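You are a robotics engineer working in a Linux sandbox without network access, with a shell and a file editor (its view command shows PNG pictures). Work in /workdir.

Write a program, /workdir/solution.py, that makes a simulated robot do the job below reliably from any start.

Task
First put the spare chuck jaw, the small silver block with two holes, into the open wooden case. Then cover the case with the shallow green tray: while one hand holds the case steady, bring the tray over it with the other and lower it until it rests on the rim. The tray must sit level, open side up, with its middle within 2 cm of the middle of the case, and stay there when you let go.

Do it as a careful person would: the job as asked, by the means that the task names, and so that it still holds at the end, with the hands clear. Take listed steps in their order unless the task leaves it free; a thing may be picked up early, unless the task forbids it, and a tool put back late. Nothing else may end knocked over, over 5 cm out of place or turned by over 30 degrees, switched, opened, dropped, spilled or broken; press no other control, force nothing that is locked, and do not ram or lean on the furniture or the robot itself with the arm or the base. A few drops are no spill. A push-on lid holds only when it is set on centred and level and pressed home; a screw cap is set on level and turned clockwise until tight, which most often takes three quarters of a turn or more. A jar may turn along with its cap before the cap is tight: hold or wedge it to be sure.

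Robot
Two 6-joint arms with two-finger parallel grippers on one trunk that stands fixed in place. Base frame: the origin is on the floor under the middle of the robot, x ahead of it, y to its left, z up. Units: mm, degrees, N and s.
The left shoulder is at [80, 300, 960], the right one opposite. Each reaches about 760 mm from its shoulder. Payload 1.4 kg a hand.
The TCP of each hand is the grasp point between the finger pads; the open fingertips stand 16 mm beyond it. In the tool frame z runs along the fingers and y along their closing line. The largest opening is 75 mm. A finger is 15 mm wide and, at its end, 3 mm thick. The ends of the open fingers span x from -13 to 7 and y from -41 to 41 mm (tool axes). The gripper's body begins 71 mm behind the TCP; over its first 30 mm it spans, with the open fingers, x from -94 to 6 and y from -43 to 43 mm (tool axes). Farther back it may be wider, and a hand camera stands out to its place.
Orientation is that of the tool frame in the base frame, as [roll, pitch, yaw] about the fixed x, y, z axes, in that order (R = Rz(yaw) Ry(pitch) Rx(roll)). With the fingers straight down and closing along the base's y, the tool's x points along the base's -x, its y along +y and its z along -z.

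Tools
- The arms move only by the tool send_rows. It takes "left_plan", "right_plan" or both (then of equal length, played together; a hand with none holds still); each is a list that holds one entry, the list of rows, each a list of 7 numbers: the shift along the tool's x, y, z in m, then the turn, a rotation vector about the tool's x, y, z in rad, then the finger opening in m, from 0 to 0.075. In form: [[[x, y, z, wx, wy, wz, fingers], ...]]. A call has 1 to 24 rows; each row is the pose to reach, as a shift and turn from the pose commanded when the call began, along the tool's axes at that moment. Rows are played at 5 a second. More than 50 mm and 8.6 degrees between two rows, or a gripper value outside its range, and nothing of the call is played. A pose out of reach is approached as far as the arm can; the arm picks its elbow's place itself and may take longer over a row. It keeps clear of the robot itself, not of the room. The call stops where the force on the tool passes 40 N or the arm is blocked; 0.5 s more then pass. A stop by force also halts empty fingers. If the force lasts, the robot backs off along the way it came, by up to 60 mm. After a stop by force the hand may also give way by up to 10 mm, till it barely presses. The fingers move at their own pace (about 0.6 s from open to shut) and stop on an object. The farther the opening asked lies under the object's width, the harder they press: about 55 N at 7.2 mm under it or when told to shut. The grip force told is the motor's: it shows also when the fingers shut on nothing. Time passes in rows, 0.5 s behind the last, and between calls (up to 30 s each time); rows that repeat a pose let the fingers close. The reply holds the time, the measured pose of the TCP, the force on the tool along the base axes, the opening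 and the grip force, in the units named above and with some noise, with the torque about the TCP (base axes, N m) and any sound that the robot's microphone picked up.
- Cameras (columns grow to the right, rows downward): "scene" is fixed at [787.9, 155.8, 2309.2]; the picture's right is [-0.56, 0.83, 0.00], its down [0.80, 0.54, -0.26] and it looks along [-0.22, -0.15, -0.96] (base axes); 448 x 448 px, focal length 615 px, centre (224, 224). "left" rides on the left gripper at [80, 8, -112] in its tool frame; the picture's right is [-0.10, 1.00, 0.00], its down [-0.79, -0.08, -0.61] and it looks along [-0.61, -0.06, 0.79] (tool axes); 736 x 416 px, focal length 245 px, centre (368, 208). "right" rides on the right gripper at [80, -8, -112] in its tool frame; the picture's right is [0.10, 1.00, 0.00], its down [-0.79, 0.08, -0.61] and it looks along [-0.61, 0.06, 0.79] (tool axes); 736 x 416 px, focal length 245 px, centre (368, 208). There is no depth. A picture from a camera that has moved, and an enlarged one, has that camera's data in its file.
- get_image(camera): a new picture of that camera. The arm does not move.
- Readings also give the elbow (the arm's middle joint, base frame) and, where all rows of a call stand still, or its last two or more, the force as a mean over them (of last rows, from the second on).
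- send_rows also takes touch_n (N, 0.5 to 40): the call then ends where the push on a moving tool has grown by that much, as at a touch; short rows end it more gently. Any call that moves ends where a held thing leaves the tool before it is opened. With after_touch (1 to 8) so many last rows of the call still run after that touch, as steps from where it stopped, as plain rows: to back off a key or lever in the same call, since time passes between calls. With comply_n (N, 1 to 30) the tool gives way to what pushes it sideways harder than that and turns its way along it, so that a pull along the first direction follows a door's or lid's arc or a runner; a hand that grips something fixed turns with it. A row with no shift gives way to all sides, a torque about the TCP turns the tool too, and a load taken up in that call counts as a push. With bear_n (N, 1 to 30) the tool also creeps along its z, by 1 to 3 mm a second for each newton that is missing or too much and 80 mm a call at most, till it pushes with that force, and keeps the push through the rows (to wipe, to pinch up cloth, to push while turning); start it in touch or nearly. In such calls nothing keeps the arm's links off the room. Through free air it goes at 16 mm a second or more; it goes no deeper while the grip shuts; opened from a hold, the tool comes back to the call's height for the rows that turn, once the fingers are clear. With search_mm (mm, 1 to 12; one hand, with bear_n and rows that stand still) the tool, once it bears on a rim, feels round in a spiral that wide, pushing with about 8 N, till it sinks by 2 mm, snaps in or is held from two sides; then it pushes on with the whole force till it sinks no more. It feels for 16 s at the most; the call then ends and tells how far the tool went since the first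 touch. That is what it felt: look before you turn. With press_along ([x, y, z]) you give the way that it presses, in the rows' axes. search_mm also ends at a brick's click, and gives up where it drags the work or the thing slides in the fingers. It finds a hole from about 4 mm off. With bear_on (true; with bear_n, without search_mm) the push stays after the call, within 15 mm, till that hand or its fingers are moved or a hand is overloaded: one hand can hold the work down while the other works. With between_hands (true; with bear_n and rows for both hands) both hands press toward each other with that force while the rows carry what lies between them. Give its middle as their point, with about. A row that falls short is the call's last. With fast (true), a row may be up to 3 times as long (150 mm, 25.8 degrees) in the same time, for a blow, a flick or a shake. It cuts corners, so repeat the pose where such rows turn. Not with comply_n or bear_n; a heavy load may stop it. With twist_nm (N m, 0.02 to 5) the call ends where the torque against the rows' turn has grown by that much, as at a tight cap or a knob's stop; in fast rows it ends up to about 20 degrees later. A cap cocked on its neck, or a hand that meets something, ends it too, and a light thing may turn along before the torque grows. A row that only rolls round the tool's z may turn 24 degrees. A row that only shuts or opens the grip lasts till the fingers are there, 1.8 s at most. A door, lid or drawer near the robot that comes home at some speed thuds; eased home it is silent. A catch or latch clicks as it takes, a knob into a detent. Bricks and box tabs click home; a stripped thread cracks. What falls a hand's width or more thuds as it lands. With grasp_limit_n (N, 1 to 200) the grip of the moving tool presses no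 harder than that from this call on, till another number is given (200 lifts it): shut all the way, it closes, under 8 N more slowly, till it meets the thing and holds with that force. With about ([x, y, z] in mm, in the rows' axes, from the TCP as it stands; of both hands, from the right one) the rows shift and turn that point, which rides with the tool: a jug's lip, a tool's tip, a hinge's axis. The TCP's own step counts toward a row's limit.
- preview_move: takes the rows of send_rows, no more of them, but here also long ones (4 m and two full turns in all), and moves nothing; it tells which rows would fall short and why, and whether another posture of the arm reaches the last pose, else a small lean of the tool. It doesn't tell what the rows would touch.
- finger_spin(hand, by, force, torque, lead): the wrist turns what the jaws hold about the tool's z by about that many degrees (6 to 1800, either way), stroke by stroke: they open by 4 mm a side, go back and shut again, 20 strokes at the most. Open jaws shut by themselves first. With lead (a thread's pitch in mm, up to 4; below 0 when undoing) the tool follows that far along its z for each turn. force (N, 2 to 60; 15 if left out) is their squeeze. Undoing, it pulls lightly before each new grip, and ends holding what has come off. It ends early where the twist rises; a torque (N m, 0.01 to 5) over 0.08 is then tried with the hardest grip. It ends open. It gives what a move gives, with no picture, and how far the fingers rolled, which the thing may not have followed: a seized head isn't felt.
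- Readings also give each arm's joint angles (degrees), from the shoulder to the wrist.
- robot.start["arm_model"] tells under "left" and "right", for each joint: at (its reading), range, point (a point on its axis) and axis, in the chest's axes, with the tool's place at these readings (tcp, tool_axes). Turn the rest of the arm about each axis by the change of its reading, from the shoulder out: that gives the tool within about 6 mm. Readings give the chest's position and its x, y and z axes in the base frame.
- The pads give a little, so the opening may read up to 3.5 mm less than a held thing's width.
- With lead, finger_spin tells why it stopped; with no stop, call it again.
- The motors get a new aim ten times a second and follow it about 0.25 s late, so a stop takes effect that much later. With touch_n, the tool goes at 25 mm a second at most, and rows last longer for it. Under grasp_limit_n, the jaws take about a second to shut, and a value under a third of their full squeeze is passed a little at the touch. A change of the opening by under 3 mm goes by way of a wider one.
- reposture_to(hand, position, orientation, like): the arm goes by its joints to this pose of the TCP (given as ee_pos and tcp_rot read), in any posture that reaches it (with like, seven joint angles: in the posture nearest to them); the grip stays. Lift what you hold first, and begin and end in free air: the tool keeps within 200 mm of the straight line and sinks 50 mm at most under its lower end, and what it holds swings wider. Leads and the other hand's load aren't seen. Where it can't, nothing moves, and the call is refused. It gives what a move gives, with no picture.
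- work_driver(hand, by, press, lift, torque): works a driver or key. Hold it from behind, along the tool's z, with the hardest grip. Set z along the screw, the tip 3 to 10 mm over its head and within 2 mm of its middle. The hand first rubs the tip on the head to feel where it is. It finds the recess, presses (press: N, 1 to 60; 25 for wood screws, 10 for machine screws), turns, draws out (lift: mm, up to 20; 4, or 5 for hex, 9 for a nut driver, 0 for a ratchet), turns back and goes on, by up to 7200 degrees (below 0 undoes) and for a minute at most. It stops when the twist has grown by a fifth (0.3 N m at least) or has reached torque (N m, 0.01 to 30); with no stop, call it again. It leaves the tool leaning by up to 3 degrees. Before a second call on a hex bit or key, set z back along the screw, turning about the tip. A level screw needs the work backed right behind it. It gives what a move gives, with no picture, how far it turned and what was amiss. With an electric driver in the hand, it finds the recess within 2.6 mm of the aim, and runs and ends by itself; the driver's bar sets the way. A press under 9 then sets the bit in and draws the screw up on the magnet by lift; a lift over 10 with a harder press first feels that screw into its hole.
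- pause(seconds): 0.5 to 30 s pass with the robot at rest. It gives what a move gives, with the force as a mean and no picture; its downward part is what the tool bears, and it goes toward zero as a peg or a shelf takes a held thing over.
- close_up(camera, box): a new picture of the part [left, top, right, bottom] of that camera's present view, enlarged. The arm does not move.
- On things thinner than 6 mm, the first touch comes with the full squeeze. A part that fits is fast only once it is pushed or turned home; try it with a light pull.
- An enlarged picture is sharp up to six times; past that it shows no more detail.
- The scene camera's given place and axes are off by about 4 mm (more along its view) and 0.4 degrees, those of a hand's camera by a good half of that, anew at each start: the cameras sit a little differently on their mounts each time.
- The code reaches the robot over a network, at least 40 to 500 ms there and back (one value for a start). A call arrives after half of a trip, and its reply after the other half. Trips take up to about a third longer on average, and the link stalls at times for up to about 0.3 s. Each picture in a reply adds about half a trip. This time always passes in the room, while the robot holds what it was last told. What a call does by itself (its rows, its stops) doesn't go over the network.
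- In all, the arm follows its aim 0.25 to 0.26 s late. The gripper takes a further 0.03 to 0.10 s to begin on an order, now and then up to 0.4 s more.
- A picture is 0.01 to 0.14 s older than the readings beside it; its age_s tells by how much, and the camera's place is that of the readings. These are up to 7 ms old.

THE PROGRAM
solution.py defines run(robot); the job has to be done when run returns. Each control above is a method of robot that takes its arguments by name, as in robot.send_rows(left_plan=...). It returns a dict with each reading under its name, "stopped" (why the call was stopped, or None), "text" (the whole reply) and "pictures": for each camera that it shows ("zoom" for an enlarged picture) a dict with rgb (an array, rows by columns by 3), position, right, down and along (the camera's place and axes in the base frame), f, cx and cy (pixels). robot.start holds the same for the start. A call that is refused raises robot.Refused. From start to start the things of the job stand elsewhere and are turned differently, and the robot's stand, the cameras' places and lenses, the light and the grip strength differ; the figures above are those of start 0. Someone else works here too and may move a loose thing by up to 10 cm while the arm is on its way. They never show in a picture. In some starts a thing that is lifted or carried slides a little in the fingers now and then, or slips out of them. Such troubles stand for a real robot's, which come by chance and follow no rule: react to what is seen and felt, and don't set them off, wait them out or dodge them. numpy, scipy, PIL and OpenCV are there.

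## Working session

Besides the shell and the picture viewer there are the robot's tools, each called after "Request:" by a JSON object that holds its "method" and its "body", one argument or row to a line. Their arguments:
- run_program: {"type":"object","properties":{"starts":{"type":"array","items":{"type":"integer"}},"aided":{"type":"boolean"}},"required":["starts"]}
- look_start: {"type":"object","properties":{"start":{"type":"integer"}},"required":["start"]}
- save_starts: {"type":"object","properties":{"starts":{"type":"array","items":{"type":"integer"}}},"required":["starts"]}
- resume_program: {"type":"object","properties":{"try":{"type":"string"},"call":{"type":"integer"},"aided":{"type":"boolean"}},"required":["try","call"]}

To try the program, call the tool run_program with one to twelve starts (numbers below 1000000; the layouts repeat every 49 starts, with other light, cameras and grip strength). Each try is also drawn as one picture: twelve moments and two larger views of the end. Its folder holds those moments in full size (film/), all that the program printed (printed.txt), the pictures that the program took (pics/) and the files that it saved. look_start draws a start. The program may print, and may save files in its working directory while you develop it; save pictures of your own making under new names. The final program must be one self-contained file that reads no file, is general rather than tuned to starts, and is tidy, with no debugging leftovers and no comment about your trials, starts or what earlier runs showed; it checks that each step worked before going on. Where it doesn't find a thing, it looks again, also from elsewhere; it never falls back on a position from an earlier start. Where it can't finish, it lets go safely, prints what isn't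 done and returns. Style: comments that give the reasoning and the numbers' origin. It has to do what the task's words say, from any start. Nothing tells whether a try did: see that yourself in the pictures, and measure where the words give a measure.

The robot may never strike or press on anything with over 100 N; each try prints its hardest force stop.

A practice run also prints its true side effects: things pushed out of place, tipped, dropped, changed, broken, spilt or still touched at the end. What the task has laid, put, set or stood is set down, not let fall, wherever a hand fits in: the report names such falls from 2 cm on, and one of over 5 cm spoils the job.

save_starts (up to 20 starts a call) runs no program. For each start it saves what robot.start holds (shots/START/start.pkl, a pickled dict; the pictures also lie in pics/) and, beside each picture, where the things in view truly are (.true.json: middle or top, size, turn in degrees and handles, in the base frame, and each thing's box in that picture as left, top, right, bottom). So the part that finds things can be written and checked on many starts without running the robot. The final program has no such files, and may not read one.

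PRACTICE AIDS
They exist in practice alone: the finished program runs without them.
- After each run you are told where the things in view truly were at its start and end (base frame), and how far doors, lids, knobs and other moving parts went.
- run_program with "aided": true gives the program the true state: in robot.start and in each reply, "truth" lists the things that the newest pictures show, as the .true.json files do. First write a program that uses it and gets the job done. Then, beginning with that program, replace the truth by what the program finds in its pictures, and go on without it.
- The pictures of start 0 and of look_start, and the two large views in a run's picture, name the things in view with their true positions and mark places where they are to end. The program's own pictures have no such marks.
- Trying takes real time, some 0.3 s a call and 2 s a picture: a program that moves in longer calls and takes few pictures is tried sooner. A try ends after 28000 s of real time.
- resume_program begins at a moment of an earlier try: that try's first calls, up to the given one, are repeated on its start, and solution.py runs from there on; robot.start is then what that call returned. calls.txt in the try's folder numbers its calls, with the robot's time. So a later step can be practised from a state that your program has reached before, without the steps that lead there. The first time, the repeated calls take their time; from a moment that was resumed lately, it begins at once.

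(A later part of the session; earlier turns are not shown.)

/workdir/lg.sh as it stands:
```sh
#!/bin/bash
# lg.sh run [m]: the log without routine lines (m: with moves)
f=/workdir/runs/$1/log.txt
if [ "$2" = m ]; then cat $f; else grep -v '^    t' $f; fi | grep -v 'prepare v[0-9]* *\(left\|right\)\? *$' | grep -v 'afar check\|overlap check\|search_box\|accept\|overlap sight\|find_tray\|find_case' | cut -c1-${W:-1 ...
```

Request:
{"method": "run_program", "body": {
  "starts": [1041,1042,1043,1050,1057,1058,1059,1066,1073,1076,1049,1053],
  "aided": true
}}

```text
start 1041: the program ran to its end; ended at 155 s after 116 calls; force stops 0; side effects: none; picture: runs/033_start1041/film.png
truly, at the start (base frame, mm): soft chuck jaw middle [363.0, -120.0, 820.0], turned -64.0 degrees; small wooden case middle [453.0, 120.0, 849.0], turned 81.0 degrees; finished parts tray middle [390.0, 431.0, 822.0], turned -90.0 degrees; deburrer switch middle [598.0, -190.0, 842.0], turned to -40.0 degrees (shut -40.0, open 40.0); gauge slide middle [638.0, 105.0, 845.0], slid to 0.0 (shut 0.0, open 56.0); deburring cone middle [690.0, -190.0, 918.0], turned to 0.0 degrees (shut 0.0, open 360.0); parts scale tare button middle [614.0, 555.0, 819.0], slid to -0.0 (shut 0.0, open 2.0); chip brush middle [795.0, 380.0, 808.0], turned -92.0 degrees; sponge middle [780.0, 147.0, 816.0]; parts scale middle [700.0, 610.0, 809.0], turned -90.0 degrees
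truly, at the end (base frame, mm): small wooden case middle [456.0, 119.0, 849.0], turned 81.0 degrees; finished parts tray middle [451.0, 117.0, 920.0], turned -133.0 degrees; deburrer switch middle [598.0, -190.0, 842.0], turned to -40.0 degrees (shut -40.0, open 40.0); deburring cone middle [690.0, -190.0, 918.0], turned to 0.0 degrees (shut 0.0, open 360.0); parts scale tare button middle [614.0, 555.0, 819.0], slid to -0.0 (shut 0.0, open 2.0)
truly, parts that move: deburrer switch turns from -40 (shut) to 40 (open) degrees: -40 at the start, -40 to -40 on the way, -40 at the end; gauge slide slides from 0 (shut) to 56 (open) mm: 0 at the start, 0 to 0 on the way, 0 at the end; deburring cone turns from 0 (shut) to 360 (open) degrees: 0 at the start, 0 to 0 on the way, 0 at the end; parts scale tare button slides from 0 (shut) to 2 (open) mm: -0 at the start, -0 to -0 on the way, -0 at the end; drives on key slides from 0 (shut) to 3 (open) mm: -0 at the start, -0 to -0 on the way, -0 at the end; panel key on its tie wire turns from 0 (shut) to 6 (open) degrees: 0 at the start, 0 to 0 on the way, 0 at the end; feed dial turns from -60 (shut) to 60 (open) degrees: 60 at the start, 60 to 60 on the way, 60 at the end; mode switch turns from -40 (shut) to 40 (open) degrees: 40 at the start, 40 to 40 on the way, 40 at the end
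Done: the jaw is in the case and the tray rests on the rim, 4 mm from the middle.

start 1042: the program ran to its end; ended at 240 s after 137 calls; force stops 0; side effects: none; picture: runs/033_start1042/film.png
truly, at the start (base frame, mm): soft chuck jaw middle [498.0, -241.0, 820.0], turned -115.0 degrees; small wooden case middle [518.0, -33.0, 849.0], turned 6.0 degrees; finished parts tray middle [487.0, 295.0, 822.0], turned -90.0 degrees; deburrer switch middle [648.0, -240.0, 842.0], turned to -40.0 degrees (shut -40.0, open 40.0); parts scale tare button middle [664.0, 505.0, 819.0], slid to -0.0 (shut 0.0, open 2.0); deburring cone middle [740.0, -240.0, 918.0], turned to 0.0 degrees (shut 0.0, open 360.0); gauge slide middle [688.0, 55.0, 845.0], slid to 0.0 (shut 0.0, open 56.0); parts scale middle [750.0, 560.0, 809.0], turned -90.0 degrees
truly, at the end (base frame, mm): soft chuck jaw middle [506.0, -36.0, 830.0], turned -174.0 degrees; small wooden case middle [518.0, -34.0, 849.0], turned 6.0 degrees; finished parts tray middle [518.0, -33.0, 920.0], turned 151.0 degrees; deburrer switch middle [648.0, -240.0, 842.0], turned to -40.0 degrees (shut -40.0, open 40.0)
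truly, parts that move: deburrer switch turns from -40 (shut) to 40 (open) degrees: -40 at the start, -40 to -40 on the way, -40 at the end; parts scale tare button slides from 0 (shut) to 2 (open) mm: -0 at the start, -0 to -0 on the way, -0 at the end; deburring cone turns from 0 (shut) to 360 (open) degrees: 0 at the start, 0 to 0 on the way, 0 at the end; gauge slide slides from 0 (shut) to 56 (open) mm: 0 at the start, 0 to 0 on the way, 0 at the end; press ram slides from 0 (shut) to 40 (open) mm: -0 at the start, -0 to -0 on the way, -0 at the end
Setback: the tray has been moved.
Done: the jaw is in the case and the tray rests on the rim, 1 mm from the middle.

start 1043: the program ran to its end; ended at 192 s after 114 calls; force stops 0; side effects: none; picture: runs/033_start1043/film.png
truly, at the start (base frame, mm): soft chuck jaw middle [393.0, -323.0, 820.0], turned 84.0 degrees; small wooden case middle [454.0, -35.0, 849.0], turned 161.0 degrees; finished parts tray middle [387.0, 372.0, 822.0], turned -90.0 degrees; deburrer switch middle [548.0, -140.0, 842.0], turned to -40.0 degrees (shut -40.0, open 40.0); gauge slide middle [588.0, 155.0, 845.0], slid to 0.0 (shut 0.0, open 56.0); deburring cone middle [640.0, -140.0, 918.0], turned to 0.0 degrees (shut 0.0, open 360.0); parts scale tare button middle [564.0, 605.0, 819.0], slid to -0.0 (shut 0.0, open 2.0); chip brush middle [745.0, 430.0, 808.0], turned -92.0 degrees; sponge middle [730.0, 22.0, 816.0]; parts scale middle [650.0, 660.0, 809.0], turned -90.0 degrees
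truly, at the end (base frame, mm): small wooden case middle [455.0, -35.0, 849.0], turned 161.0 degrees; finished parts tray middle [452.0, -33.0, 920.0], turned -150.0 degrees; door key middle [296.0, -659.0, 1073.0], slid to -0.0 (shut 0.0, open 3.0); chuck key middle [319.0, -659.0, 1073.0], slid to -0.0 (shut 0.0, open 3.0); drives on key middle [358.0, -661.0, 1065.0], slid to -0.0 (shut 0.0, open 3.0); way oil key middle [374.0, -680.0, 1176.0], slid to -0.0 (shut 0.0, open 3.0); deburrer switch middle [548.0, -140.0, 842.0], turned to -40.0 degrees (shut -40.0, open 40.0); deburring cone middle [640.0, -140.0, 918.0], turned to 0.0 degrees (shut 0.0, open 360.0)
truly, parts that move: deburrer switch turns from -40 (shut) to 40 (open) degrees: -40 at the start, -40 to -40 on the way, -40 at the end; gauge slide slides from 0 (shut) to 56 (open) mm: 0 at the start, 0 to 0 on the way, 0 at the end; deburring cone turns from 0 (shut) to 360 (open) degrees: 0 at the start, 0 to 0 on the way, 0 at the end; parts scale tare button slides from 0 (shut) to 2 (open) mm: -0 at the start, -0 to -0 on the way, -0 at the end; door key slides from 0 (shut) to 3 (open) mm: -0 at the start, -0 to -0 on the way, -0 at the end; coolant key slides from 0 (shut) to 3 (open) mm: -0 at the start, -0 to -0 on the way, -0 at the end; lamp key slides from 0 (shut) to 3 (open) mm: -0 at the start, -0 to -0 on the way, -0 at the end; chip conveyor key slides from 0 (shut) to 3 (open) mm: -0 at the start, -0 to -0 on the way, -0 at the end
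Done: the jaw is in the case and the tray rests on the rim, 5 mm from the middle.

start 1050: the program ran to its end; ended at 167 s after 116 calls; force stops 0; side effects: none; picture: runs/033_start1050/film.png
truly, at the start (base frame, mm): soft chuck jaw middle [574.0, -193.0, 820.0], turned -167.0 degrees; small wooden case middle [498.0, -34.0, 849.0], turned 86.0 degrees; finished parts tray middle [429.0, 348.0, 822.0], turned -90.0 degrees; deburrer switch middle [648.0, -240.0, 842.0], turned to -40.0 degrees (shut -40.0, open 40.0); parts scale tare button middle [664.0, 505.0, 819.0], slid to -0.0 (shut 0.0, open 2.0); deburring cone middle [740.0, -240.0, 918.0], turned to 0.0 degrees (shut 0.0, open 360.0); gauge slide middle [688.0, 55.0, 845.0], slid to 0.0 (shut 0.0, open 56.0); parts scale middle [750.0, 560.0, 809.0], turned -90.0 degrees
truly, at the end (base frame, mm): small wooden case middle [499.0, -34.0, 849.0], turned 86.0 degrees; finished parts tray middle [500.0, -32.0, 920.0], turned 140.0 degrees; feed dial middle [252.0, -752.0, 1065.0], turned to 60.0 degrees (shut -60.0, open 60.0); mode switch middle [197.0, -754.0, 1065.0], turned to 40.0 degrees (shut -40.0, open 40.0); home key middle [305.0, -759.0, 1073.0], slid to -0.0 (shut 0.0, open 3.0); chip conveyor key middle [328.0, -759.0, 1073.0], slid to -0.0 (shut 0.0, open 3.0); panel key on its tie wire middle [310.0, -768.0, 1119.0], turned to 0.0 degrees (shut 0.0, open 6.0); door key middle [396.0, -759.0, 1073.0], slid to -0.0 (shut 0.0, open 3.0); reset key middle [240.0, -777.0, 1166.0], slid to -0.0 (shut 0.0, open 3.0); spindle jog key middle [272.0, -777.0, 1166.0], slid to -0.0 (shut 0.0, open 3.0); cycle stop key middle [206.0, -777.0, 1166.0], slid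 to -0.0 (shut 0.0, open 3.0); counter zero key middle [304.0, -777.0, 1166.0], slid to -0.0 (shut 0.0, open 3.0); chuck key middle [419.0, -759.0, 1073.0], slid to -0.0 (shut 0.0, open 3.0); cycle start key middle [172.0, -777.0, 1166.0], slid to -0.0 (shut 0.0, open 3.0); drives on key middle [458.0, -761.0, 1065.0], slid to -0.0 (shut 0.0, open 3.0); way oil key middle [474.0, -780.0, 1176.0], slid to -0.0 (shut 0.0, open 3.0)
truly, parts that move: deburrer switch turns from -40 (shut) to 40 (open) degrees: -40 at the start, -40 to -40 on the way, -40 at the end; parts scale tare button slides from 0 (shut) to 2 (open) mm: -0 at the start, -0 to -0 on the way, -0 at the end; deburring cone turns from 0 (shut) to 360 (open) degrees: 0 at the start, 0 to 0 on the way, 0 at the end; gauge slide slides from 0 (shut) to 56 (open) mm: 0 at the start, 0 to 0 on the way, 0 at the end; feed dial turns from -60 (shut) to 60 (open) degrees: 60 at the start, 60 to 60 on the way, 60 at the end; home key slides from 0 (shut) to 3 (open) mm: -0 at the start, -0 to -0 on the way, -0 at the end; chip conveyor key slides from 0 (shut) to 3 (open) mm: -0 at the start, -0 to -0 on the way, -0 at the end; lamp key slides from 0 (shut) to 3 (open) mm: -0 at the start, -0 to -0 on the way, -0 at the end
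Done: the jaw is in the case and the tray rests on the rim, 2 mm from the middle.

start 1057: the program ran to its end; ended at 289 s after 156 calls; force stops 0; side effects: none; picture: runs/033_start1057/film.png
truly, at the start (base frame, mm): soft chuck jaw middle [481.0, -91.0, 820.0], turned -130.0 degrees; small wooden case middle [431.0, 190.0, 849.0], turned 86.0 degrees; finished parts tray middle [438.0, 543.0, 822.0], turned -90.0 degrees; deburrer switch middle [548.0, -190.0, 842.0], turned to -40.0 degrees (shut -40.0, open 40.0); deburring cone middle [640.0, -190.0, 918.0], turned to 0.0 degrees (shut 0.0, open 360.0); gauge slide middle [588.0, 105.0, 845.0], slid to 0.0 (shut 0.0, open 56.0); parts scale tare button middle [564.0, 555.0, 819.0], slid to -0.0 (shut 0.0, open 2.0); sponge middle [730.0, 188.0, 816.0]; chip brush middle [745.0, 380.0, 808.0], turned -92.0 degrees; parts scale middle [650.0, 610.0, 809.0], turned -90.0 degrees
truly, at the end (base frame, mm): small wooden case middle [431.0, 190.0, 849.0], turned 87.0 degrees; finished parts tray middle [432.0, 191.0, 920.0], turned 146.0 degrees; door key middle [296.0, -709.0, 1073.0], slid to -0.0 (shut 0.0, open 3.0); chuck key middle [319.0, -709.0, 1073.0], slid to -0.0 (shut 0.0, open 3.0); drives on key middle [358.0, -711.0, 1065.0], slid to -0.0 (shut 0.0, open 3.0); way oil key middle [374.0, -730.0, 1176.0], slid to -0.0 (shut 0.0, open 3.0); deburrer switch middle [548.0, -190.0, 842.0], turned to -40.0 degrees (shut -40.0, open 40.0); deburring cone middle [640.0, -190.0, 918.0], turned to 0.0 degrees (shut 0.0, open 360.0)
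truly, parts that move: deburrer switch turns from -40 (shut) to 40 (open) degrees: -40 at the start, -40 to -40 on the way, -40 at the end; deburring cone turns from 0 (shut) to 360 (open) degrees: 0 at the start, 0 to 0 on the way, 0 at the end; gauge slide slides from 0 (shut) to 56 (open) mm: 0 at the start, 0 to 0 on the way, 0 at the end; parts scale tare button slides from 0 (shut) to 2 (open) mm: -0 at the start, -0 to -0 on the way, -0 at the end; press ram slides from 0 (shut) to 40 (open) mm: -0 at the start, -0 to -0 on the way, -0 at the end; drives on key slides from 0 (shut) to 3 (open) mm: -0 at the start, -0 to -0 on the way, -0 at the end; door key slides from 0 (shut) to 3 (open) mm: -0 at the start, -0 to -0 on the way, -0 at the end; coolant key slides from 0 (shut) to 3 (open) mm: -0 at the start, -0 to -0 on the way, -0 at the end
Setback: the left hand does not see the jaw where it was.
Setback: the jaw has slipped out of the left hand.
Done: the jaw is in the case and the tray rests on the rim, 2 mm from the middle.

start 1058: the program ran to its end; ended at 172 s after 116 calls; force stops 0; side effects: none; picture: runs/033_start1058/film.png
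truly, at the start (base frame, mm): soft chuck jaw middle [477.0, -84.0, 820.0], turned -172.0 degrees; small wooden case middle [468.0, 111.0, 849.0], turned 13.0 degrees; finished parts tray middle [406.0, 425.0, 822.0], turned -90.0 degrees; deburrer switch middle [598.0, -190.0, 842.0], turned to -40.0 degrees (shut -40.0, open 40.0); gauge slide middle [638.0, 105.0, 845.0], slid to 0.0 (shut 0.0, open 56.0); deburring cone middle [690.0, -190.0, 918.0], turned to 0.0 degrees (shut 0.0, open 360.0); parts scale tare button middle [614.0, 555.0, 819.0], slid to -0.0 (shut 0.0, open 2.0); sponge middle [780.0, 166.0, 816.0]; chip brush middle [795.0, 380.0, 808.0], turned -92.0 degrees; parts scale middle [700.0, 610.0, 809.0], turned -90.0 degrees
truly, at the end (base frame, mm): soft chuck jaw middle [467.0, 129.0, 830.0], turned 103.0 degrees; small wooden case middle [468.0, 111.0, 849.0], turned 13.0 degrees; finished parts tray middle [469.0, 110.0, 920.0], turned 131.0 degrees; deburrer switch middle [598.0, -190.0, 842.0], turned to -40.0 degrees (shut -40.0, open 40.0); deburring cone middle [690.0, -190.0, 918.0], turned to 0.0 degrees (shut 0.0, open 360.0); parts scale tare button middle [614.0, 555.0, 819.0], slid to -0.0 (shut 0.0, open 2.0)
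truly, parts that move: deburrer switch turns from -40 (shut) to 40 (open) degrees: -40 at the start, -40 to -40 on the way, -40 at the end; gauge slide slides from 0 (shut) to 56 (open) mm: 0 at the start, 0 to 0 on the way, 0 at the end; deburring cone turns from 0 (shut) to 360 (open) degrees: 0 at the start, 0 to 0 on the way, 0 at the end; parts scale tare button slides from 0 (shut) to 2 (open) mm: -0 at the start, -0 to -0 on the way, -0 at the end; mode switch turns from -40 (shut) to 40 (open) degrees: 40 at the start, 40 to 40 on the way, 40 at the end; cycle start key slides from 0 (shut) to 3 (open) mm: -0 at the start, -0 to -0 on the way, -0 at the end; press ram slides from 0 (shut) to 40 (open) mm: -0 at the start, -0 to -0 on the way, -0 at the end; press lever turns from 0 (shut) to 70 (open) degrees: -0 at the start, -0 to -0 on the way, -0 at the end
Done: the jaw is in the case and the tray rests on the rim, 1 mm from the middle.

start 1059: the program ran to its end; ended at 284 s after 180 calls; force stops 0; side effects: none; picture: runs/033_start1059/film.png
truly, at the start (base frame, mm): soft chuck jaw middle [612.0, -32.0, 820.0], turned -108.0 degrees; small wooden case middle [443.0, 145.0, 849.0], turned -107.0 degrees; finished parts tray middle [434.0, 465.0, 822.0], turned -90.0 degrees; deburrer switch middle [598.0, -140.0, 842.0], turned to -40.0 degrees (shut -40.0, open 40.0); deburring cone middle [690.0, -140.0, 918.0], turned to 0.0 degrees (shut 0.0, open 360.0); gauge slide middle [638.0, 155.0, 845.0], slid to 0.0 (shut 0.0, open 56.0); parts scale tare button middle [614.0, 605.0, 819.0], slid to -0.0 (shut 0.0, open 2.0)
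truly, at the end (base frame, mm): small wooden case middle [443.0, 144.0, 849.0], turned -107.0 degrees; finished parts tray middle [449.0, 147.0, 920.0], turned 130.0 degrees; chip conveyor key middle [278.0, -659.0, 1073.0], slid to -0.0 (shut 0.0, open 3.0); lamp key middle [301.0, -659.0, 1073.0], slid to -0.0 (shut 0.0, open 3.0); home key middle [255.0, -659.0, 1073.0], slid to -0.0 (shut 0.0, open 3.0); coolant key middle [323.0, -659.0, 1073.0], slid to -0.0 (shut 0.0, open 3.0); feed dial middle [202.0, -653.0, 1065.0], turned to 60.0 degrees (shut -60.0, open 60.0); door key middle [346.0, -659.0, 1073.0], slid to -0.0 (shut 0.0, open 3.0); chuck key middle [369.0, -659.0, 1073.0], slid to -0.0 (shut 0.0, open 3.0); panel key on its tie wire middle [260.0, -668.0, 1119.0], turned to 0.0 degrees (shut 0.0, open 6.0); drives on key middle [408.0, -661.0, 1065.0], slid to -0.0 (shut 0.0, open 3.0); way oil key middle [424.0, -680.0, 1176.0], slid to -0.0 (shut 0.0, open 3.0); deburrer switch middle [598.0, -140.0, 842.0], turned to -40.0 degrees (shut -40.0, open 40.0)
truly, parts that move: deburrer switch turns from -40 (shut) to 40 (open) degrees: -40 at the start, -40 to -40 on the way, -40 at the end; deburring cone turns from 0 (shut) to 360 (open) degrees: 0 at the start, 0 to 0 on the way, 0 at the end; gauge slide slides from 0 (shut) to 56 (open) mm: 0 at the start, 0 to 0 on the way, 0 at the end; parts scale tare button slides from 0 (shut) to 2 (open) mm: -0 at the start, -0 to -0 on the way, -0 at the end; mode switch turns from -40 (shut) to 40 (open) degrees: 40 at the start, 40 to 40 on the way, 40 at the end; cycle stop key slides from 0 (shut) to 3 (open) mm: -0 at the start, -0 to -0 on the way, -0 at the end; cycle start key slides from 0 (shut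) to 3 (open) mm: -0 at the start, -0 to -0 on the way, -0 at the end; press ram slides from 0 (shut) to 40 (open) mm: -0 at the start, -0 to -0 on the way, -0 at the end
Setback: the jaw has slipped out of the right hand.
Done: the jaw is in the case and the tray rests on the rim, 6 mm from the middle.

start 1066: the program ran to its end; ended at 166 s after 112 calls; force stops 0; side effects: none; picture: runs/033_start1066/film.png
truly, at the start (base frame, mm): soft chuck jaw middle [619.0, -302.0, 820.0], turned -22.0 degrees; small wooden case middle [492.0, -36.0, 849.0], turned -3.0 degrees; finished parts tray middle [493.0, 296.0, 822.0], turned -90.0 degrees; deburrer switch middle [648.0, -240.0, 842.0], turned to -40.0 degrees (shut -40.0, open 40.0); parts scale tare button middle [664.0, 505.0, 819.0], slid to -0.0 (shut 0.0, open 2.0); deburring cone middle [740.0, -240.0, 918.0], turned to 0.0 degrees (shut 0.0, open 360.0); gauge slide middle [688.0, 55.0, 845.0], slid to 0.0 (shut 0.0, open 56.0); parts scale middle [750.0, 560.0, 809.0], turned -90.0 degrees
truly, at the end (base frame, mm): soft chuck jaw middle [489.0, -37.0, 830.0], turned -3.0 degrees; small wooden case middle [492.0, -36.0, 849.0], turned -3.0 degrees; finished parts tray middle [495.0, -37.0, 920.0], turned 150.0 degrees; deburrer switch middle [648.0, -240.0, 842.0], turned to -40.0 degrees (shut -40.0, open 40.0)
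truly, parts that move: deburrer switch turns from -40 (shut) to 40 (open) degrees: -40 at the start, -40 to -40 on the way, -40 at the end; parts scale tare button slides from 0 (shut) to 2 (open) mm: -0 at the start, -0 to -0 on the way, -0 at the end; deburring cone turns from 0 (shut) to 360 (open) degrees: 0 at the start, 0 to 0 on the way, 0 at the end; gauge slide slides from 0 (shut) to 56 (open) mm: 0 at the start, 0 to 0 on the way, 0 at the end
Done: the jaw is in the case and the tray rests on the rim, 4 mm from the middle.

start 1073: the program ran to its end; ended at 152 s after 117 calls; force stops 0; side effects: none; picture: runs/033_start1073/film.png
truly, at the start (base frame, mm): soft chuck jaw middle [626.0, -266.0, 820.0], turned -30.0 degrees; small wooden case middle [493.0, -97.0, 849.0], turned 0.0 degrees; finished parts tray middle [444.0, 244.0, 822.0], turned -90.0 degrees; deburrer switch middle [648.0, -340.0, 842.0], turned to -40.0 degrees (shut -40.0, open 40.0); deburring cone middle [740.0, -340.0, 918.0], turned to 0.0 degrees (shut 0.0, open 360.0); gauge slide middle [688.0, -45.0, 845.0], slid to 0.0 (shut 0.0, open 56.0); parts scale middle [750.0, 460.0, 809.0], turned -90.0 degrees
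truly, at the end (base frame, mm): soft chuck jaw middle [494.0, -99.0, 830.0], turned -15.0 degrees; small wooden case middle [493.0, -97.0, 849.0], turned 0.0 degrees; finished parts tray middle [492.0, -95.0, 920.0], turned -35.0 degrees; deburrer switch middle [648.0, -340.0, 842.0], turned to -40.0 degrees (shut -40.0, open 40.0)
truly, parts that move: deburrer switch turns from -40 (shut) to 40 (open) degrees: -40 at the start, -40 to -40 on the way, -40 at the end; deburring cone turns from 0 (shut) to 360 (open) degrees: 0 at the start, 0 to 0 on the way, 0 at the end; gauge slide slides from 0 (shut) to 56 (open) mm: 0 at the start, 0 to 0 on the way, 0 at the end; parts scale tare button slides from 0 (shut) to 2 (open) mm: -0 at the start, -0 to -0 on the way, -0 at the end
Done: the jaw is in the case and the tray rests on the rim, 4 mm from the middle.

start 1076: the program ran to its end; ended at 552 s after 356 calls; force stops 0; side effects: none; picture: runs/033_start1076/film.png
truly, at the start (base frame, mm): soft chuck jaw middle [564.0, -142.0, 820.0], turned 65.0 degrees; small wooden case middle [540.0, 149.0, 849.0], turned -180.0 degrees; finished parts tray middle [430.0, 455.0, 822.0], turned -90.0 degrees; deburrer switch middle [648.0, -190.0, 842.0], turned to -40.0 degrees (shut -40.0, open 40.0); gauge slide middle [688.0, 105.0, 845.0], slid to 0.0 (shut 0.0, open 56.0); deburring cone middle [740.0, -190.0, 918.0], turned to 0.0 degrees (shut 0.0, open 360.0); parts scale tare button middle [664.0, 555.0, 819.0], slid to -0.0 (shut 0.0, open 2.0)
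truly, at the end (base frame, mm): small wooden case middle [540.0, 152.0, 849.0], turned -180.0 degrees; finished parts tray middle [540.0, 150.0, 920.0], turned 141.0 degrees; home key middle [305.0, -709.0, 1073.0], slid to -0.0 (shut 0.0, open 3.0); chip conveyor key middle [328.0, -709.0, 1073.0], slid to -0.0 (shut 0.0, open 3.0); lamp key middle [351.0, -709.0, 1073.0], slid to -0.0 (shut 0.0, open 3.0); coolant key middle [373.0, -709.0, 1073.0], slid to -0.0 (shut 0.0, open 3.0); door key middle [396.0, -709.0, 1073.0], slid to -0.0 (shut 0.0, open 3.0); panel key on its tie wire middle [310.0, -718.0, 1119.0], turned to 0.0 degrees (shut 0.0, open 6.0); chuck key middle [419.0, -709.0, 1073.0], slid to -0.0 (shut 0.0, open 3.0); drives on key middle [458.0, -711.0, 1065.0], slid to -0.0 (shut 0.0, open 3.0); way oil key middle [474.0, -730.0, 1176.0], slid to -0.0 (shut 0.0, open 3.0); handwheel middle [473.0, -745.0, 1240.0], turned to 0.0 degrees (shut 0.0, open 360.0); deburrer switch middle [648.0, -190.0, 842.0], turned to -40.0 degrees (shut -40.0, open 40.0)
truly, parts that move: deburrer switch turns from -40 (shut) to 40 (open) degrees: -40 at the start, -40 to -40 on the way, -40 at the end; gauge slide slides from 0 (shut) to 56 (open) mm: 0 at the start, 0 to 0 on the way, 0 at the end; deburring cone turns from 0 (shut) to 360 (open) degrees: 0 at the start, 0 to 0 on the way, 0 at the end; parts scale tare button slides from 0 (shut) to 2 (open) mm: -0 at the start, -0 to -0 on the way, -0 at the end; chip conveyor key slides from 0 (shut) to 3 (open) mm: -0 at the start, -0 to -0 on the way, -0 at the end; lamp key slides from 0 (shut) to 3 (open) mm: -0 at the start, -0 to -0 on the way, -0 at the end; coolant key slides from 0 (shut) to 3 (open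) mm: -0 at the start, -0 to -0 on the way, -0 at the end; door key slides from 0 (shut) to 3 (open) mm: -0 at the start, -0 to -0 on the way, -0 at the end
Setback: the jaw has slipped out of the right hand.
Setback: the jaw has slipped out of the right hand.
Setback: the jaw has slid in the fingers.
Setback: the tray has slid in the fingers.
Setback: the tray has slid in the fingers.
Setback: the tray has slid in the fingers.
Done: the jaw is in the case and the tray rests on the rim, 1 mm from the middle.

start 1049: the program ran to its end; ended at 223 s after 142 calls; force stops 0; side effects: none; picture: runs/033_start1049/film.png
truly, at the start (base frame, mm): soft chuck jaw middle [349.0, -152.0, 820.0], turned 142.0 degrees; small wooden case middle [397.0, 104.0, 849.0], turned -42.0 degrees; finished parts tray middle [421.0, 494.0, 822.0], turned -90.0 degrees; deburrer switch middle [548.0, -190.0, 842.0], turned to -40.0 degrees (shut -40.0, open 40.0); deburring cone middle [640.0, -190.0, 918.0], turned to 0.0 degrees (shut 0.0, open 360.0); gauge slide middle [588.0, 105.0, 845.0], slid to 0.0 (shut 0.0, open 56.0); parts scale tare button middle [564.0, 555.0, 819.0], slid to -0.0 (shut 0.0, open 2.0); chip brush middle [745.0, 380.0, 808.0], turned -92.0 degrees; sponge middle [730.0, 110.0, 816.0]; parts scale middle [650.0, 610.0, 809.0], turned -90.0 degrees
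truly, at the end (base frame, mm): small wooden case middle [397.0, 104.0, 849.0], turned -42.0 degrees; finished parts tray middle [401.0, 103.0, 920.0], turned 90.0 degrees; door key middle [296.0, -709.0, 1073.0], slid to -0.0 (shut 0.0, open 3.0); chuck key middle [319.0, -709.0, 1073.0], slid to -0.0 (shut 0.0, open 3.0); drives on key middle [358.0, -711.0, 1065.0], slid to -0.0 (shut 0.0, open 3.0); deburrer switch middle [548.0, -190.0, 842.0], turned to -40.0 degrees (shut -40.0, open 40.0); way oil key middle [374.0, -730.0, 1176.0], slid to -0.0 (shut 0.0, open 3.0); deburring cone middle [640.0, -190.0, 918.0], turned to 0.0 degrees (shut 0.0, open 360.0)
truly, parts that move: deburrer switch turns from -40 (shut) to 40 (open) degrees: -40 at the start, -40 to -40 on the way, -40 at the end; deburring cone turns from 0 (shut) to 360 (open) degrees: 0 at the start, 0 to 0 on the way, 0 at the end; gauge slide slides from 0 (shut) to 56 (open) mm: 0 at the start, 0 to 0 on the way, 0 at the end; parts scale tare button slides from 0 (shut) to 2 (open) mm: -0 at the start, -0 to -0 on the way, -0 at the end; drives on key slides from 0 (shut) to 3 (open) mm: -0 at the start, -0 to -0 on the way, -0 at the end; cycle start key slides from 0 (shut) to 3 (open) mm: -0 at the start, -0 to -0 on the way, -0 at the end; press ram slides from 0 (shut) to 40 (open) mm: -0 at the start, -0 to -0 on the way, -0 at the end; press lever turns from 0 (shut) to 70 (open) degrees: -0 at the start, -0 to -0 on the way, -0 at the end
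Setback: the jaw has slipped out of the right hand.
Done: the jaw is in the case and the tray rests on the rim, 3 mm from the middle.

start 1053: the program ran to its end; ended at 209 s after 144 calls; force stops 0; side effects: none; picture: runs/033_start1053/film.png
truly, at the start (base frame, mm): soft chuck jaw middle [506.0, -286.0, 820.0], turned 42.0 degrees; small wooden case middle [398.0, -111.0, 849.0], turned -173.0 degrees; finished parts tray middle [350.0, 239.0, 822.0], turned -90.0 degrees; gauge slide middle [588.0, 105.0, 845.0], slid to 0.0 (shut 0.0, open 56.0); parts scale tare button middle [564.0, 555.0, 819.0], slid to -0.0 (shut 0.0, open 2.0); chip brush middle [745.0, 380.0, 808.0], turned -92.0 degrees; parts scale middle [650.0, 610.0, 809.0], turned -90.0 degrees
truly, at the end (base frame, mm): small wooden case middle [398.0, -112.0, 849.0], turned -172.0 degrees; finished parts tray middle [403.0, -108.0, 920.0], turned -25.0 degrees; chip conveyor key middle [228.0, -709.0, 1073.0], slid to -0.0 (shut 0.0, open 3.0); home key middle [205.0, -709.0, 1073.0], slid to -0.0 (shut 0.0, open 3.0); lamp key middle [251.0, -709.0, 1073.0], slid to -0.0 (shut 0.0, open 3.0); feed dial middle [152.0, -703.0, 1065.0], turned to 60.0 degrees (shut -60.0, open 60.0); coolant key middle [273.0, -709.0, 1073.0], slid to -0.0 (shut 0.0, open 3.0); panel key on its tie wire middle [210.0, -718.0, 1119.0], turned to 0.0 degrees (shut 0.0, open 6.0); mode switch middle [97.0, -704.0, 1065.0], turned to 40.0 degrees (shut -40.0, open 40.0); counter zero key middle [204.0, -727.0, 1166.0], slid to -0.0 (shut 0.0, open 3.0); spindle jog key middle [172.0, -727.0, 1166.0], slid to -0.0 (shut 0.0, open 3.0); reset key middle [140.0, -727.0, 1166.0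], slid to -0.0 (shut 0.0, open 3.0)
truly, parts that move: gauge slide slides from 0 (shut) to 56 (open) mm: 0 at the start, 0 to 0 on the way, 0 at the end; parts scale tare button slides from 0 (shut) to 2 (open) mm: -0 at the start, -0 to -0 on the way, -0 at the end; deburrer switch turns from -40 (shut) to 40 (open) degrees: -40 at the start, -40 to -40 on the way, -40 at the end; deburring cone turns from 0 (shut) to 360 (open) degrees: 0 at the start, 0 to 0 on the way, 0 at the end; door key slides from 0 (shut) to 3 (open) mm: -0 at the start, -0 to -0 on the way, -0 at the end; chuck key slides from 0 (shut) to 3 (open) mm: -0 at the start, -0 to -0 on the way, -0 at the end; drives on key slides from 0 (shut) to 3 (open) mm: -0 at the start, -0 to -0 on the way, -0 at the end; way oil key slides from 0 (shut) to 3 (open) mm: -0 at the start, -0 to -0 on the way, -0 at the end
Setback: the tray has been moved.
Done: the jaw is in the case and the tray rests on the rim, 6 mm from the middle.
```

```bash
cd /workdir && W=150 ./lg.sh 033_start1076 | grep -v "cross \|search_jaw\|learn\|fit_level\|foreign" | cut -c1-150
```

```text
  survey case [537. 145. 800.] 0 | tray [426. 450. 800.] 90 | jaw [ 561. -145.  800.] 65 in False cpu 3.5
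  plan_jaw 0.67 right lean 28 skew [0. 0.] x 0 op 58.0 spot [481. -65. 800.] -25 cpu 1.9
  fit_outline case share 0.90 seen 684 diff [ 0.7 10.6  7.9  1.4 -0.6  0.6] tilt 1.5
  plan_jaw 0.67 right lean 28 skew [0. 0.] x 0 op 58.0 spot [481. -65. 800.] -25 cpu 1.9
  fit_jaw 0.67 diff [ 1.1 -0.4 -5.   0. ]
  prepare v09 right truth [557.0, -146.0, 840.0] yaw 64.0 tilt 3 | est [ 553. -149.  842.] yaw 65 tilt 3.1
  fit_held_jaw 0.78 slide -0.9
Setback: the jaw has slipped out of the right hand.
  survey case [537. 145. 800.] 0 | tray [426. 450. 800.] 90 | jaw [ 537. -137.  800.] 85 in False cpu 3.6
  plan_jaw 0.66 right lean -15 skew [-0. -0.] x -0 op 58.0 spot [457. -57. 800.] -35 cpu 1.8
  fit_jaw 0.71 diff [ 0.2  1.9 -6.4 -1.6]
  prepare v16 right truth [533.0, -137.0, 838.0] yaw 84.0 tilt 4 | est [ 529. -139.  839.] yaw 83 tilt 3.5
  fit_held_jaw 0.86 slide -0.7
  prepare v17 right truth [490.0, -144.0, 972.0] yaw 84.0 tilt 1 | est [ 486. -147.  973.] yaw 83 tilt 1.1
  fit_held_jaw 0.85 slide -0.6
  prepare v18  truth [440.0, -68.0, 973.0] yaw -34.0 tilt 4 | est [439. -74. 980.] yaw -35 tilt 1.0
Setback: the jaw has slipped out of the right hand.
  survey case [537. 145. 800.] 0 | tray [426. 450. 800.] 90 | jaw [447. -49. 800.] 145 in False cpu 3.4
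  plan_jaw 1.05 left lean 20 skew [ 0. -0.] x 0 op 58.0 spot None cpu 1.5
  fit_outline case share 0.98 seen 640 diff [11.   6.4  7.5  1.4 -2.4  0.1] tilt 2.8
  plan_jaw 1.05 left lean 20 skew [ 0. -0.] x 0 op 58.0 spot None cpu 2.0
  fit_jaw 0.61 diff [-0.  -7.6 -3.9  0. ]
  prepare v27 left truth [445.0, -44.0, 820.0] yaw -36.0 tilt 0 | est [445. -47. 848.] yaw 145 tilt 2.0
  fit_held_jaw 0.61 slide 23.9
  set_down 2.0
Setback: the jaw has slid in the fingers.
  survey case [537. 145. 800.] 0 | tray [426. 450. 800.] 90 | jaw [442. -47. 800.] 145 in False cpu 3.3
  plan_jaw 1.05 left lean 20 skew [ 0. -0.] x 0 op 58.0 spot None cpu 2.2
  fit_jaw 0.63 diff [ 0.4 -1.7  1.4 -1.6]
  prepare v34 left truth [440.0, -42.0, 848.0] yaw -37.0 tilt 3 | est [438. -44. 849.] yaw 143 tilt 2.4
  fit_held_jaw 0.67 slide -0.7
  prepare v35 left truth [404.0, -10.0, 959.0] yaw -37.0 tilt 1 | est [403. -12. 962.] yaw 143 tilt 1.5
  fit_held_jaw 0.74 slide 3.6
  plan_jaw_place 1.09 [521. 145. 810.] 165
  prepare v36  truth [495.0, 154.0, 966.0] yaw -15.0 tilt 8 | est [496. 152. 968.] yaw 165 tilt 0.9
  prepare v37  truth [519.0, 146.0, 955.0] yaw -15.0 tilt 10 | est [520. 145. 957.] yaw 165 tilt 1.0
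  prepare v38 left truth [519.0, 146.0, 955.0] yaw -15.0 tilt 10 | est [520. 145. 957.] yaw 165 tilt 1.0
  fit_outline case share 0.94 seen 412 diff [ 0.8  2.9  1.3  0.1 -0.3  0.2] tilt 0.3
  prepare v39 left truth [519.0, 147.0, 949.0] yaw -15.0 tilt 9 | est [520. 144. 950.] yaw 165 tilt 0.4
  fit_held_jaw 0.81 slide 0.5
  set_down 5.8
  survey case [537. 145. 800.] 0 | tray [426. 450. 800.] 90 in True cpu 1.5
  plan_cover 0.81 lean 28 at [ 0.  82.5] goal [537. 145. 898.] -30 hold True
  fit_outline case share 1.00 seen 680 diff [-0.5  1.3 -0.6  0.1  0.2  0.1] tilt 0.2
  fit_outline tray share 0.98 seen 632 diff [-3.2  5.9 -2.3  0.4  0.2  0.4] tilt 0.5
  plan_cover 0.81 lean 28 at [ 0.  82.5] goal [537. 145. 898.] -30 hold True
  fit_outline case share 0.95 seen 768 diff [ 2.4  0.5  6.3  0.7 -0.5 -0.7] tilt 0.9
  fit_outline tray share 0.89 seen 480 diff [ 0.7  3.2 -1.8 -0.1  1.1 -0.6] tilt 1.1
  prepare v50 left truth [418.0, 449.0, 833.0] yaw -91.0 tilt 4 | est [415. 445. 852.] yaw 90 tilt 2.9
  fit_outline tray share 1.00 seen 320 diff [ -2.2   2.6 -17.7   0.8   1.4  -1.1] tilt 4.0
  set_down -0.1
Setback: the tray has slid in the fingers.
  survey case [536. 146. 800.] 0 | tray [425. 447. 800.] 90 in True cpu 1.2
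  plan_cover 0.80 lean 28 at [ 0.  82.5] goal [536. 146. 898.] -30 hold True
  fit_outline case share 1.00 seen 684 diff [ 0.5 -0.3 -0.1 -0.   0.1 -0. ] tilt 0.1
  fit_outline tray share 0.98 seen 636 diff [-0.3  0.6 -0.6  0.1 -0.3  0.2] tilt 0.3
  plan_cover 0.80 lean 28 at [ 0.  82.5] goal [536. 146. 898.] -30 hold True
  fit_outline case share 0.99 seen 872 diff [ 1.1  0.4  0.7  0.1  0.  -0. ] tilt 0.1
  fit_outline tray share 0.93 seen 504 diff [ 0.6  1.8 -0.4 -0.2  0.6 -0.5] tilt 0.6
  prepare v62 left truth [421.0, 446.0, 826.0] yaw -91.0 tilt 2 | est [416. 442. 855.] yaw 90 tilt 2.6
  fit_outline tray share 0.99 seen 336 diff [ -0.2  -0.1 -27.2   1.2   0.4  -0.8] tilt 2.7
  set_down -2.3
Setback: the tray has slid in the fingers.
  survey case [536. 147. 800.] 0 | tray [424. 446. 800.] 90 in True cpu 1.5
  plan_cover 0.79 lean 35 at [ 0.  82.5] goal [536. 147. 898.] -40 hold True
  fit_outline case share 1.00 seen 688 diff [ 0.3 -0.3 -0.2  0.   0.  -0.1] tilt 0.1
  fit_outline tray share 1.00 seen 680 diff [ 1.4  1.3 -1.2  0.3  0.2  0.4] tilt 0.3
  plan_cover 0.79 lean 35 at [ 0.  82.5] goal [536. 147. 898.] -40 hold True
  fit_outline case share 0.91 seen 780 diff [ 0.3 -0.3  0.9 -0.   0.  -0.1] tilt 0.0
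  fit_outline tray share 0.88 seen 492 diff [ 0.4  2.3  0.2 -0.2  0.3 -0.5] tilt 0.3
  prepare v74 left truth [414.0, 445.0, 841.0] yaw -91.0 tilt 5 | est [410. 440. 849.] yaw 89 tilt 4.1
  fit_outline tray share 1.00 seen 272 diff [-2.3  1.8 -5.7  0.6  0.5  0.6] tilt 4.4
  prepare v75 left truth [424.0, 449.0, 956.0] yaw -90.0 tilt 3 | est [420. 445. 968.] yaw 91 tilt 0.4
  fit_outline tray share 0.91 seen 284 diff [-0.   2.3 -9.9  3.3  0.5 -0.7] tilt 3.2
  set_down 4.5
Setback: the tray has slid in the fingers.
  survey case [536. 148. 800.] 0 | tray [433. 446. 800.] 89 in True cpu 1.2
  plan_cover 0.79 lean 35 at [ 0.  82.5] goal [536. 148. 898.] -40 hold True
  fit_outline case share 1.00 seen 688 diff [ 0.1 -0.1  0.1 -0.   0.   0.1] tilt 0.0
  fit_outline tray share 0.96 seen 740 diff [-1.2 -0.4  0.2 -0.   0.2  0.3] tilt 0.2
  plan_cover 0.79 lean 35 at [ 0.  82.5] goal [536. 148. 898.] -40 hold True
  fit_outline case share 0.94 seen 812 diff [ 0.1  0.3  0.2  0.  -0.1  0.1] tilt 0.2
  fit_outline tray share 0.89 seen 496 diff [ 0.1  1.8  0.2 -0.2  0.2 -0.5] tilt 0.3
  prepare v87 left truth [426.0, 446.0, 851.0] yaw -92.0 tilt 4 | est [420. 441. 853.] yaw 89 tilt 3.5
  fit_outline tray share 0.99 seen 268 diff [-0.7  1.6  0.1  0.3  0.2  0.8] tilt 3.6
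  prepare v88 left truth [433.0, 448.0, 963.0] yaw -91.0 tilt 1 | est [428. 446. 971.] yaw 90 tilt 0.8
  fit_outline tray share 0.99 seen 264 diff [ 0.2 -0.3 -5.6  0.5  0.  -0. ] tilt 0.8
  prepare v89 left truth [546.0, 168.0, 938.0] yaw 139.0 tilt 1 | est [547. 162. 949.] yaw -40 tilt 0.3
  fit_outline tray share 0.93 seen 272 diff [-2.1 -2.  -9.6  0.2 -1.2 -1.9] tilt 1.1
  prepare v90  truth [546.0, 168.0, 938.0] yaw 139.0 tilt 1 | est [544. 160. 939.] yaw -42 tilt 1.1
  fit_from_afar tray_error tray share 0.99 seen 516 diff [-2.9  6.8  1.4]
  set_down 1.5
  prepare v91 left truth [540.0, 150.0, 927.0] yaw 141.0 tilt 1 | est [539. 143. 928.] yaw -40 tilt 0.5
  fit_outline tray share 0.99 seen 284 diff [-1.  -0.2  0.3  0.8  0.9 -0.4] tilt 0.9
  prepare v92  truth [540.0, 150.0, 927.0] yaw 141.0 tilt 1 | est [538. 143. 929.] yaw -40 tilt 0.9
  fit_from_afar tray_error tray share 1.00 seen 468 diff [-2.2  5.9  1.7]
  survey case [536. 148. 800.] 0 | tray [535. 148. 898.] 141 in True cpu 1.8
Done: the jaw is in the case and the tray rests on the rim, 1 mm from the middle.
```

```bash
cd /workdir && for d in runs/03[123]_*; do echo -n "$d "; grep -B3 "tray_error" $d/log.txt | grep "left truth" | tail -1 | cut -c1-70; done; W=170 ./lg.sh 033_start1076 m | tail -32
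```

```text
runs/031_start1015   prepare v33 left truth [451.0, 70.0, 923.0] yaw 145.0 tilt 1 | est [
runs/031_start1068   prepare v29 left truth [533.0, -40.0, 924.0] yaw 160.0 tilt 2 | est 
runs/032_start1029   prepare v30 left truth [473.0, -83.0, 923.0] yaw 176.0 tilt 1 | est 
runs/032_start1030   prepare v29 left truth [471.0, -40.0, 920.0] yaw -144.0 tilt 0 | est
runs/032_start1031   prepare v86 left truth [540.0, -54.0, 926.0] yaw -40.0 tilt 0 | est 
runs/032_start1032   prepare v29 left truth [375.0, -137.0, 923.0] yaw -125.0 tilt 1 | es
runs/032_start1033   prepare v46 left truth [486.0, 131.0, 925.0] yaw 135.0 tilt 1 | est 
runs/032_start1034   prepare v62 left truth [426.0, -107.0, 922.0] yaw -30.0 tilt 1 | est
runs/032_start1035   prepare v31 left truth [443.0, 112.0, 923.0] yaw 120.0 tilt 1 | est 
runs/032_start1036   prepare v35 left truth [431.0, 41.0, 921.0] yaw -167.0 tilt 1 | est 
runs/032_start1037   prepare v46 left truth [451.0, 22.0, 922.0] yaw -149.0 tilt 1 | est 
runs/032_start1038   prepare v29 left truth [374.0, 105.0, 921.0] yaw 162.0 tilt 0 | est 
runs/032_start1039   prepare v39 left truth [470.0, -20.0, 922.0] yaw 135.0 tilt 1 | est 
runs/032_start1040   prepare v40 left truth [505.0, -137.0, 932.0] yaw -35.0 tilt 1 | est
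runs/033_start1041   prepare v31 left truth [451.0, 117.0, 921.0] yaw -133.0 tilt 1 | est
runs/033_start1042   prepare v39 left truth [518.0, -33.0, 926.0] yaw 151.0 tilt 1 | est 
runs/033_start1043   prepare v29 left truth [452.0, -33.0, 921.0] yaw -150.0 tilt 0 | est
runs/033_start1049   prepare v36 left truth [402.0, 102.0, 924.0] yaw 90.0 tilt 0 | est [
runs/033_start1050   prepare v29 left truth [500.0, -32.0, 924.0] yaw 140.0 tilt 2 | est 
runs/033_start1053   prepare v38 left truth [404.0, -108.0, 922.0] yaw -25.0 tilt 1 | est
runs/033_start1057   prepare v44 left truth [432.0, 191.0, 922.0] yaw 146.0 tilt 0 | est 
runs/033_start1058   prepare v31 left truth [469.0, 110.0, 926.0] yaw 131.0 tilt 0 | est 
runs/033_start1059   prepare v47 left truth [446.0, 145.0, 922.0] yaw 130.0 tilt 1 | est 
runs/033_start1066   prepare v29 left truth [495.0, -37.0, 922.0] yaw 150.0 tilt 1 | est 
runs/033_start1073   prepare v29 left truth [492.0, -95.0, 923.0] yaw -35.0 tilt 1 | est 
runs/033_start1076   prepare v91 left truth [540.0, 150.0, 927.0] yaw 141.0 tilt 1 | est 
  fit_outline tray share 0.93 seen 272 diff [-2.1 -2.  -9.6  0.2 -1.2 -1.9] tilt 1.1
  prepare v90  truth [546.0, 168.0, 938.0] yaw 139.0 tilt 1 | est [544. 160. 939.] yaw -42 tilt 1.1
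  fit_from_afar tray_error tray share 0.99 seen 516 diff [-2.9  6.8  1.4]
    t519.2 l n2  at [595. 206. 948.] err [-1.  2.  7.  1. -1.  0.] F [ 7. -1. -1.] w 2.6  
    t520.3 l n2  at [595. 209. 952.] err [-0.  0.  3.  0. -0. -0.] F [12. -1.  0.] w 2.6  
    t521.8 l n4 T at [596. 208. 942.] err [-1.  0. -2.  0.  0. -0.] F [13. -1. -0.] w 2.6  
    t523.3 l n4 T at [595. 208. 941.] err [ -0.   0. -11.   0.   1.  -0.] F [ 9. -0.  2.] w 2.6  
    t524.8 l n4 T at [595. 208. 938.] err [ -0.   1. -10.   0.   1.  -0.] F [2. 0. 2.] w 2.6  
    t525.9 l n2  at [592. 209. 945.] err [ 3. -1. 10. -0. -1.  0.] F [ 4. -1.  0.] w 2.6  
  set_down 1.5
  prepare v91 left truth [540.0, 150.0, 927.0] yaw 141.0 tilt 1 | est [539. 143. 928.] yaw -40 tilt 0.5
  fit_outline tray share 0.99 seen 284 diff [-1.  -0.2  0.3  0.8  0.9 -0.4] tilt 0.9
  prepare v92  truth [540.0, 150.0, 927.0] yaw 141.0 tilt 1 | est [538. 143. 929.] yaw -40 tilt 0.9
  fit_from_afar tray_error tray share 1.00 seen 468 diff [-2.2  5.9  1.7]
    t528.1 l n1  at [592. 208. 944.] err [ 0.  1.  1.  0. -0.  0.] F [-6.  1. -4.] w 37.7  
    t529.7 l n4 T at [593. 209. 950.] err [-6.  4.  4.  1.  0.  0.] F [ 7. -1.  1.] w 37.7  
    t531.2 l n4 T at [585. 213. 961.] err [-0.  1. -3.  0.  0. -0.] F [ 8. -1.  2.] w 37.7  
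    t532.7 l n4 T at [577. 220. 969.] err [ 3. -1.  0. -0. -0.  0.] F [-6. -1. -3.] w 37.7  
    t534.0 l n3  at [571. 227. 990.] err [-1.  1. -2.  0.  0. -0.] F [ 9. -0.  2.] w 37.7  
    t535.1 r n1  at [465.  53. 895.] err [-1. -1.  0. -0.  0. -0.] F [1. 1. 2.] w 23.8  
    t536.6 r n4 T at [462.  53. 896.] err [-5. -1.  8.  0. -0. -0.] F [5. 4. 0.] w 23.8  
    t538.1 r n4 T at [454.  51. 905.] err [ 1.  1.  0.  1. -1. -0.] F [6. 5. 0.] w 23.8  
    t539.6 r n4 T at [445.  53. 914.] err [ 1. -0.  1. -0. -0.  0.] F [ 4.  5. -1.] w 23.8  
    t540.9 r n3  at [428.  52. 935.] err [ 0. -0. -1. -0. -0.  0.] F [ 4.  4. -2.] w 23.8  
    t545.7 l n20  at [ 148.  542. 1042.] err [-3. -7. -2. -0.  1.  1.] F [2. 4. 3.] w 37.7  
  cross left slack 23
    t550.1 r n17  at [ 292. -387. 1041.] err [ 3.  2. -1.  0.  1.  0.] F [2. 1. 2.] w 23.8  
  cross right slack 24
  fit_from_afar fit_level tray share 0.51 seen 508 diff [-6.4 14.5  0. ]
  fit_from_afar fit_level tray share 1.00 seen 1000 diff [ 0.7 -0.6  0. ]
  survey case [536. 148. 800.] 0 | tray [535. 148. 898.] 141 in True cpu 1.8
Done: the jaw is in the case and the tray rests on the rim, 1 mm from the middle.
```

```bash
cd /workdir && for r in 032_start1040 032_start1031 033_start1058 033_start1042; do echo == $r; tac runs/$r/log.txt | awk '/tray_error/{c++} c>=1{print} c>=2{exit}' | tac | grep -v "fit_\|prepare v[0-9]*  truth" | cut -c1-140; done
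```

```text
== 032_start1040
    t197.0 l n3  at [513. -50. 949.] err [-2.  3. -5.  1.  0.  0.] F [ 0. -2.  0.] w 2.7  
    t198.2 l n2  at [510. -47. 935.] err [ 1. -0.  8. -0. -1. -0.] F [ 7. -6.  1.] w 2.7  
    t199.3 l n2  at [511. -46. 935.] err [ 0. -1.  8. -0. -1. -0.] F [ 7. -5. -2.] w 2.7  
    t200.5 l n2  at [510. -47. 937.] err [ 1. -1.  6. -0. -0. -0.] F [ 7. -5. -4.] w 2.7  
    t202.1 l n4 T at [512. -48. 932.] err [-2.  1. -6.  0.  0. -0.] F [ 6. -4. -0.] w 2.7  
    t203.6 l n4 T at [511. -48. 928.] err [-1.  1. -9.  1.  1.  0.] F [ 8. -6.  2.] w 2.7  
    t205.2 l n4 T at [511. -49. 927.] err [ -0.   2. -11.   1.   1.   0.] F [1. 0. 2.] w 2.7  
    t206.8 l n4 T at [511. -49. 926.] err [ -1.   2. -11.   1.   1.   0.] F [-2.  2.  3.] w 2.7  
    t208.1 l n3  at [508. -45. 938.] err [ 2. -3. 18. -1. -1. -0.] F [-6.  6. -5.] w 2.7  
  set_down 0.9
  prepare v40 left truth [505.0, -137.0, 932.0] yaw -35.0 tilt 1 | est [ 503. -142.  933.] yaw 145 tilt 0.5
== 032_start1031
    t403.6 l n3  at [567.  42. 937.] err [-0.  1.  4.  0. -0.  1.] F [-1.  0. -2.] w 2.7  
    t404.8 l n2  at [567.  42. 938.] err [-0.  0.  4.  0. -0.  0.] F [-4.  2. -4.] w 2.7  
    t406.2 l n4 T at [565.  42. 927.] err [ 1.  0. -2.  0. -0. -0.] F [ 4. -1. -2.] w 2.7  
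    t407.7 l n4 T at [567.  41. 925.] err [ -0.   1. -10.   1.   1.  -0.] F [ 6. -3.  2.] w 2.7  
    t409.1 l n4 T at [567.  41. 924.] err [ -0.   2. -11.   1.   1.  -0.] F [2. 0. 4.] w 2.7  
    t410.2 l n2  at [567.  42. 929.] err [ 1. -1. 11. -1. -1.  0.] F [-10.   5.  -3.] w 2.7  
  set_down 0.6
  prepare v86 left truth [540.0, -54.0, 926.0] yaw -40.0 tilt 0 | est [553. -51. 926.] yaw 140 tilt 0.3
== 033_start1058
    t142.3 l n2  at [536. 169. 942.] err [ 1.  1. -0.  1. -0. -0.] F [10. -2. -1.] w 2.7  
    t143.7 l n4 T at [535. 169. 931.] err [ 1.  1. -1.  0.  0. -0.] F [ 6.  0. -0.] w 2.7  
    t145.1 l n4 T at [537. 169. 926.] err [-1.  1. -7.  0.  1.  0.] F [ 5. -1.  0.] w 2.7  
    t146.6 l n4 T at [537. 169. 925.] err [ -1.   1. -11.   0.   1.  -0.] F [-0.  1.  1.] w 2.7  
    t147.6 l n2  at [535. 170. 930.] err [ 2. -1. 10. -0. -0.  0.] F [-8.  1. -4.] w 2.7  
  set_down 1.2
  prepare v31 left truth [469.0, 110.0, 926.0] yaw 131.0 tilt 0 | est [475. 114. 926.] yaw -50 tilt 0.5
== 033_start1042
    t202.1 l n2  at [561.  40. 951.] err [ 2. -0.  4. -0. -0.  0.] F [ 5. -2. -2.] w 2.7  
    t203.5 l n2  at [563.  40. 961.] err [-0.  0. -5.  0.  0. -0.] F [-2.  2. -5.] w 2.7  
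    t204.9 l n2  at [564.  39. 958.] err [-1.  1. -3.  0.  0. -0.] F [ 7. -2.  0.] w 2.7  
    t206.6 l n4 T at [564.  40. 949.] err [-0. -0. -2.  0.  0. -0.] F [ 5. -2. -1.] w 2.7  
    t208.4 l n4 T at [564.  39. 941.] err [-1.  0. -5. -0.  0. -0.] F [ 3. -1. -0.] w 2.7  
    t210.2 l n4 T at [564.  38. 938.] err [-1.  2. -8.  1.  1.  0.] F [12. -5.  4.] w 2.7  
    t212.0 l n4 T at [564.  38. 936.] err [ -1.   2. -11.   1.   1.   0.] F [ 2. -1.  4.] w 2.7  
    t213.3 l n2  at [562.  40. 942.] err [ 3. -2. 13. -0. -1. -0.] F [-9.  5. -5.] w 2.7  
  set_down -1.2
  prepare v39 left truth [518.0, -33.0, 926.0] yaw 151.0 tilt 1 | est [522. -35. 925.] yaw -30 tilt 0.1
```

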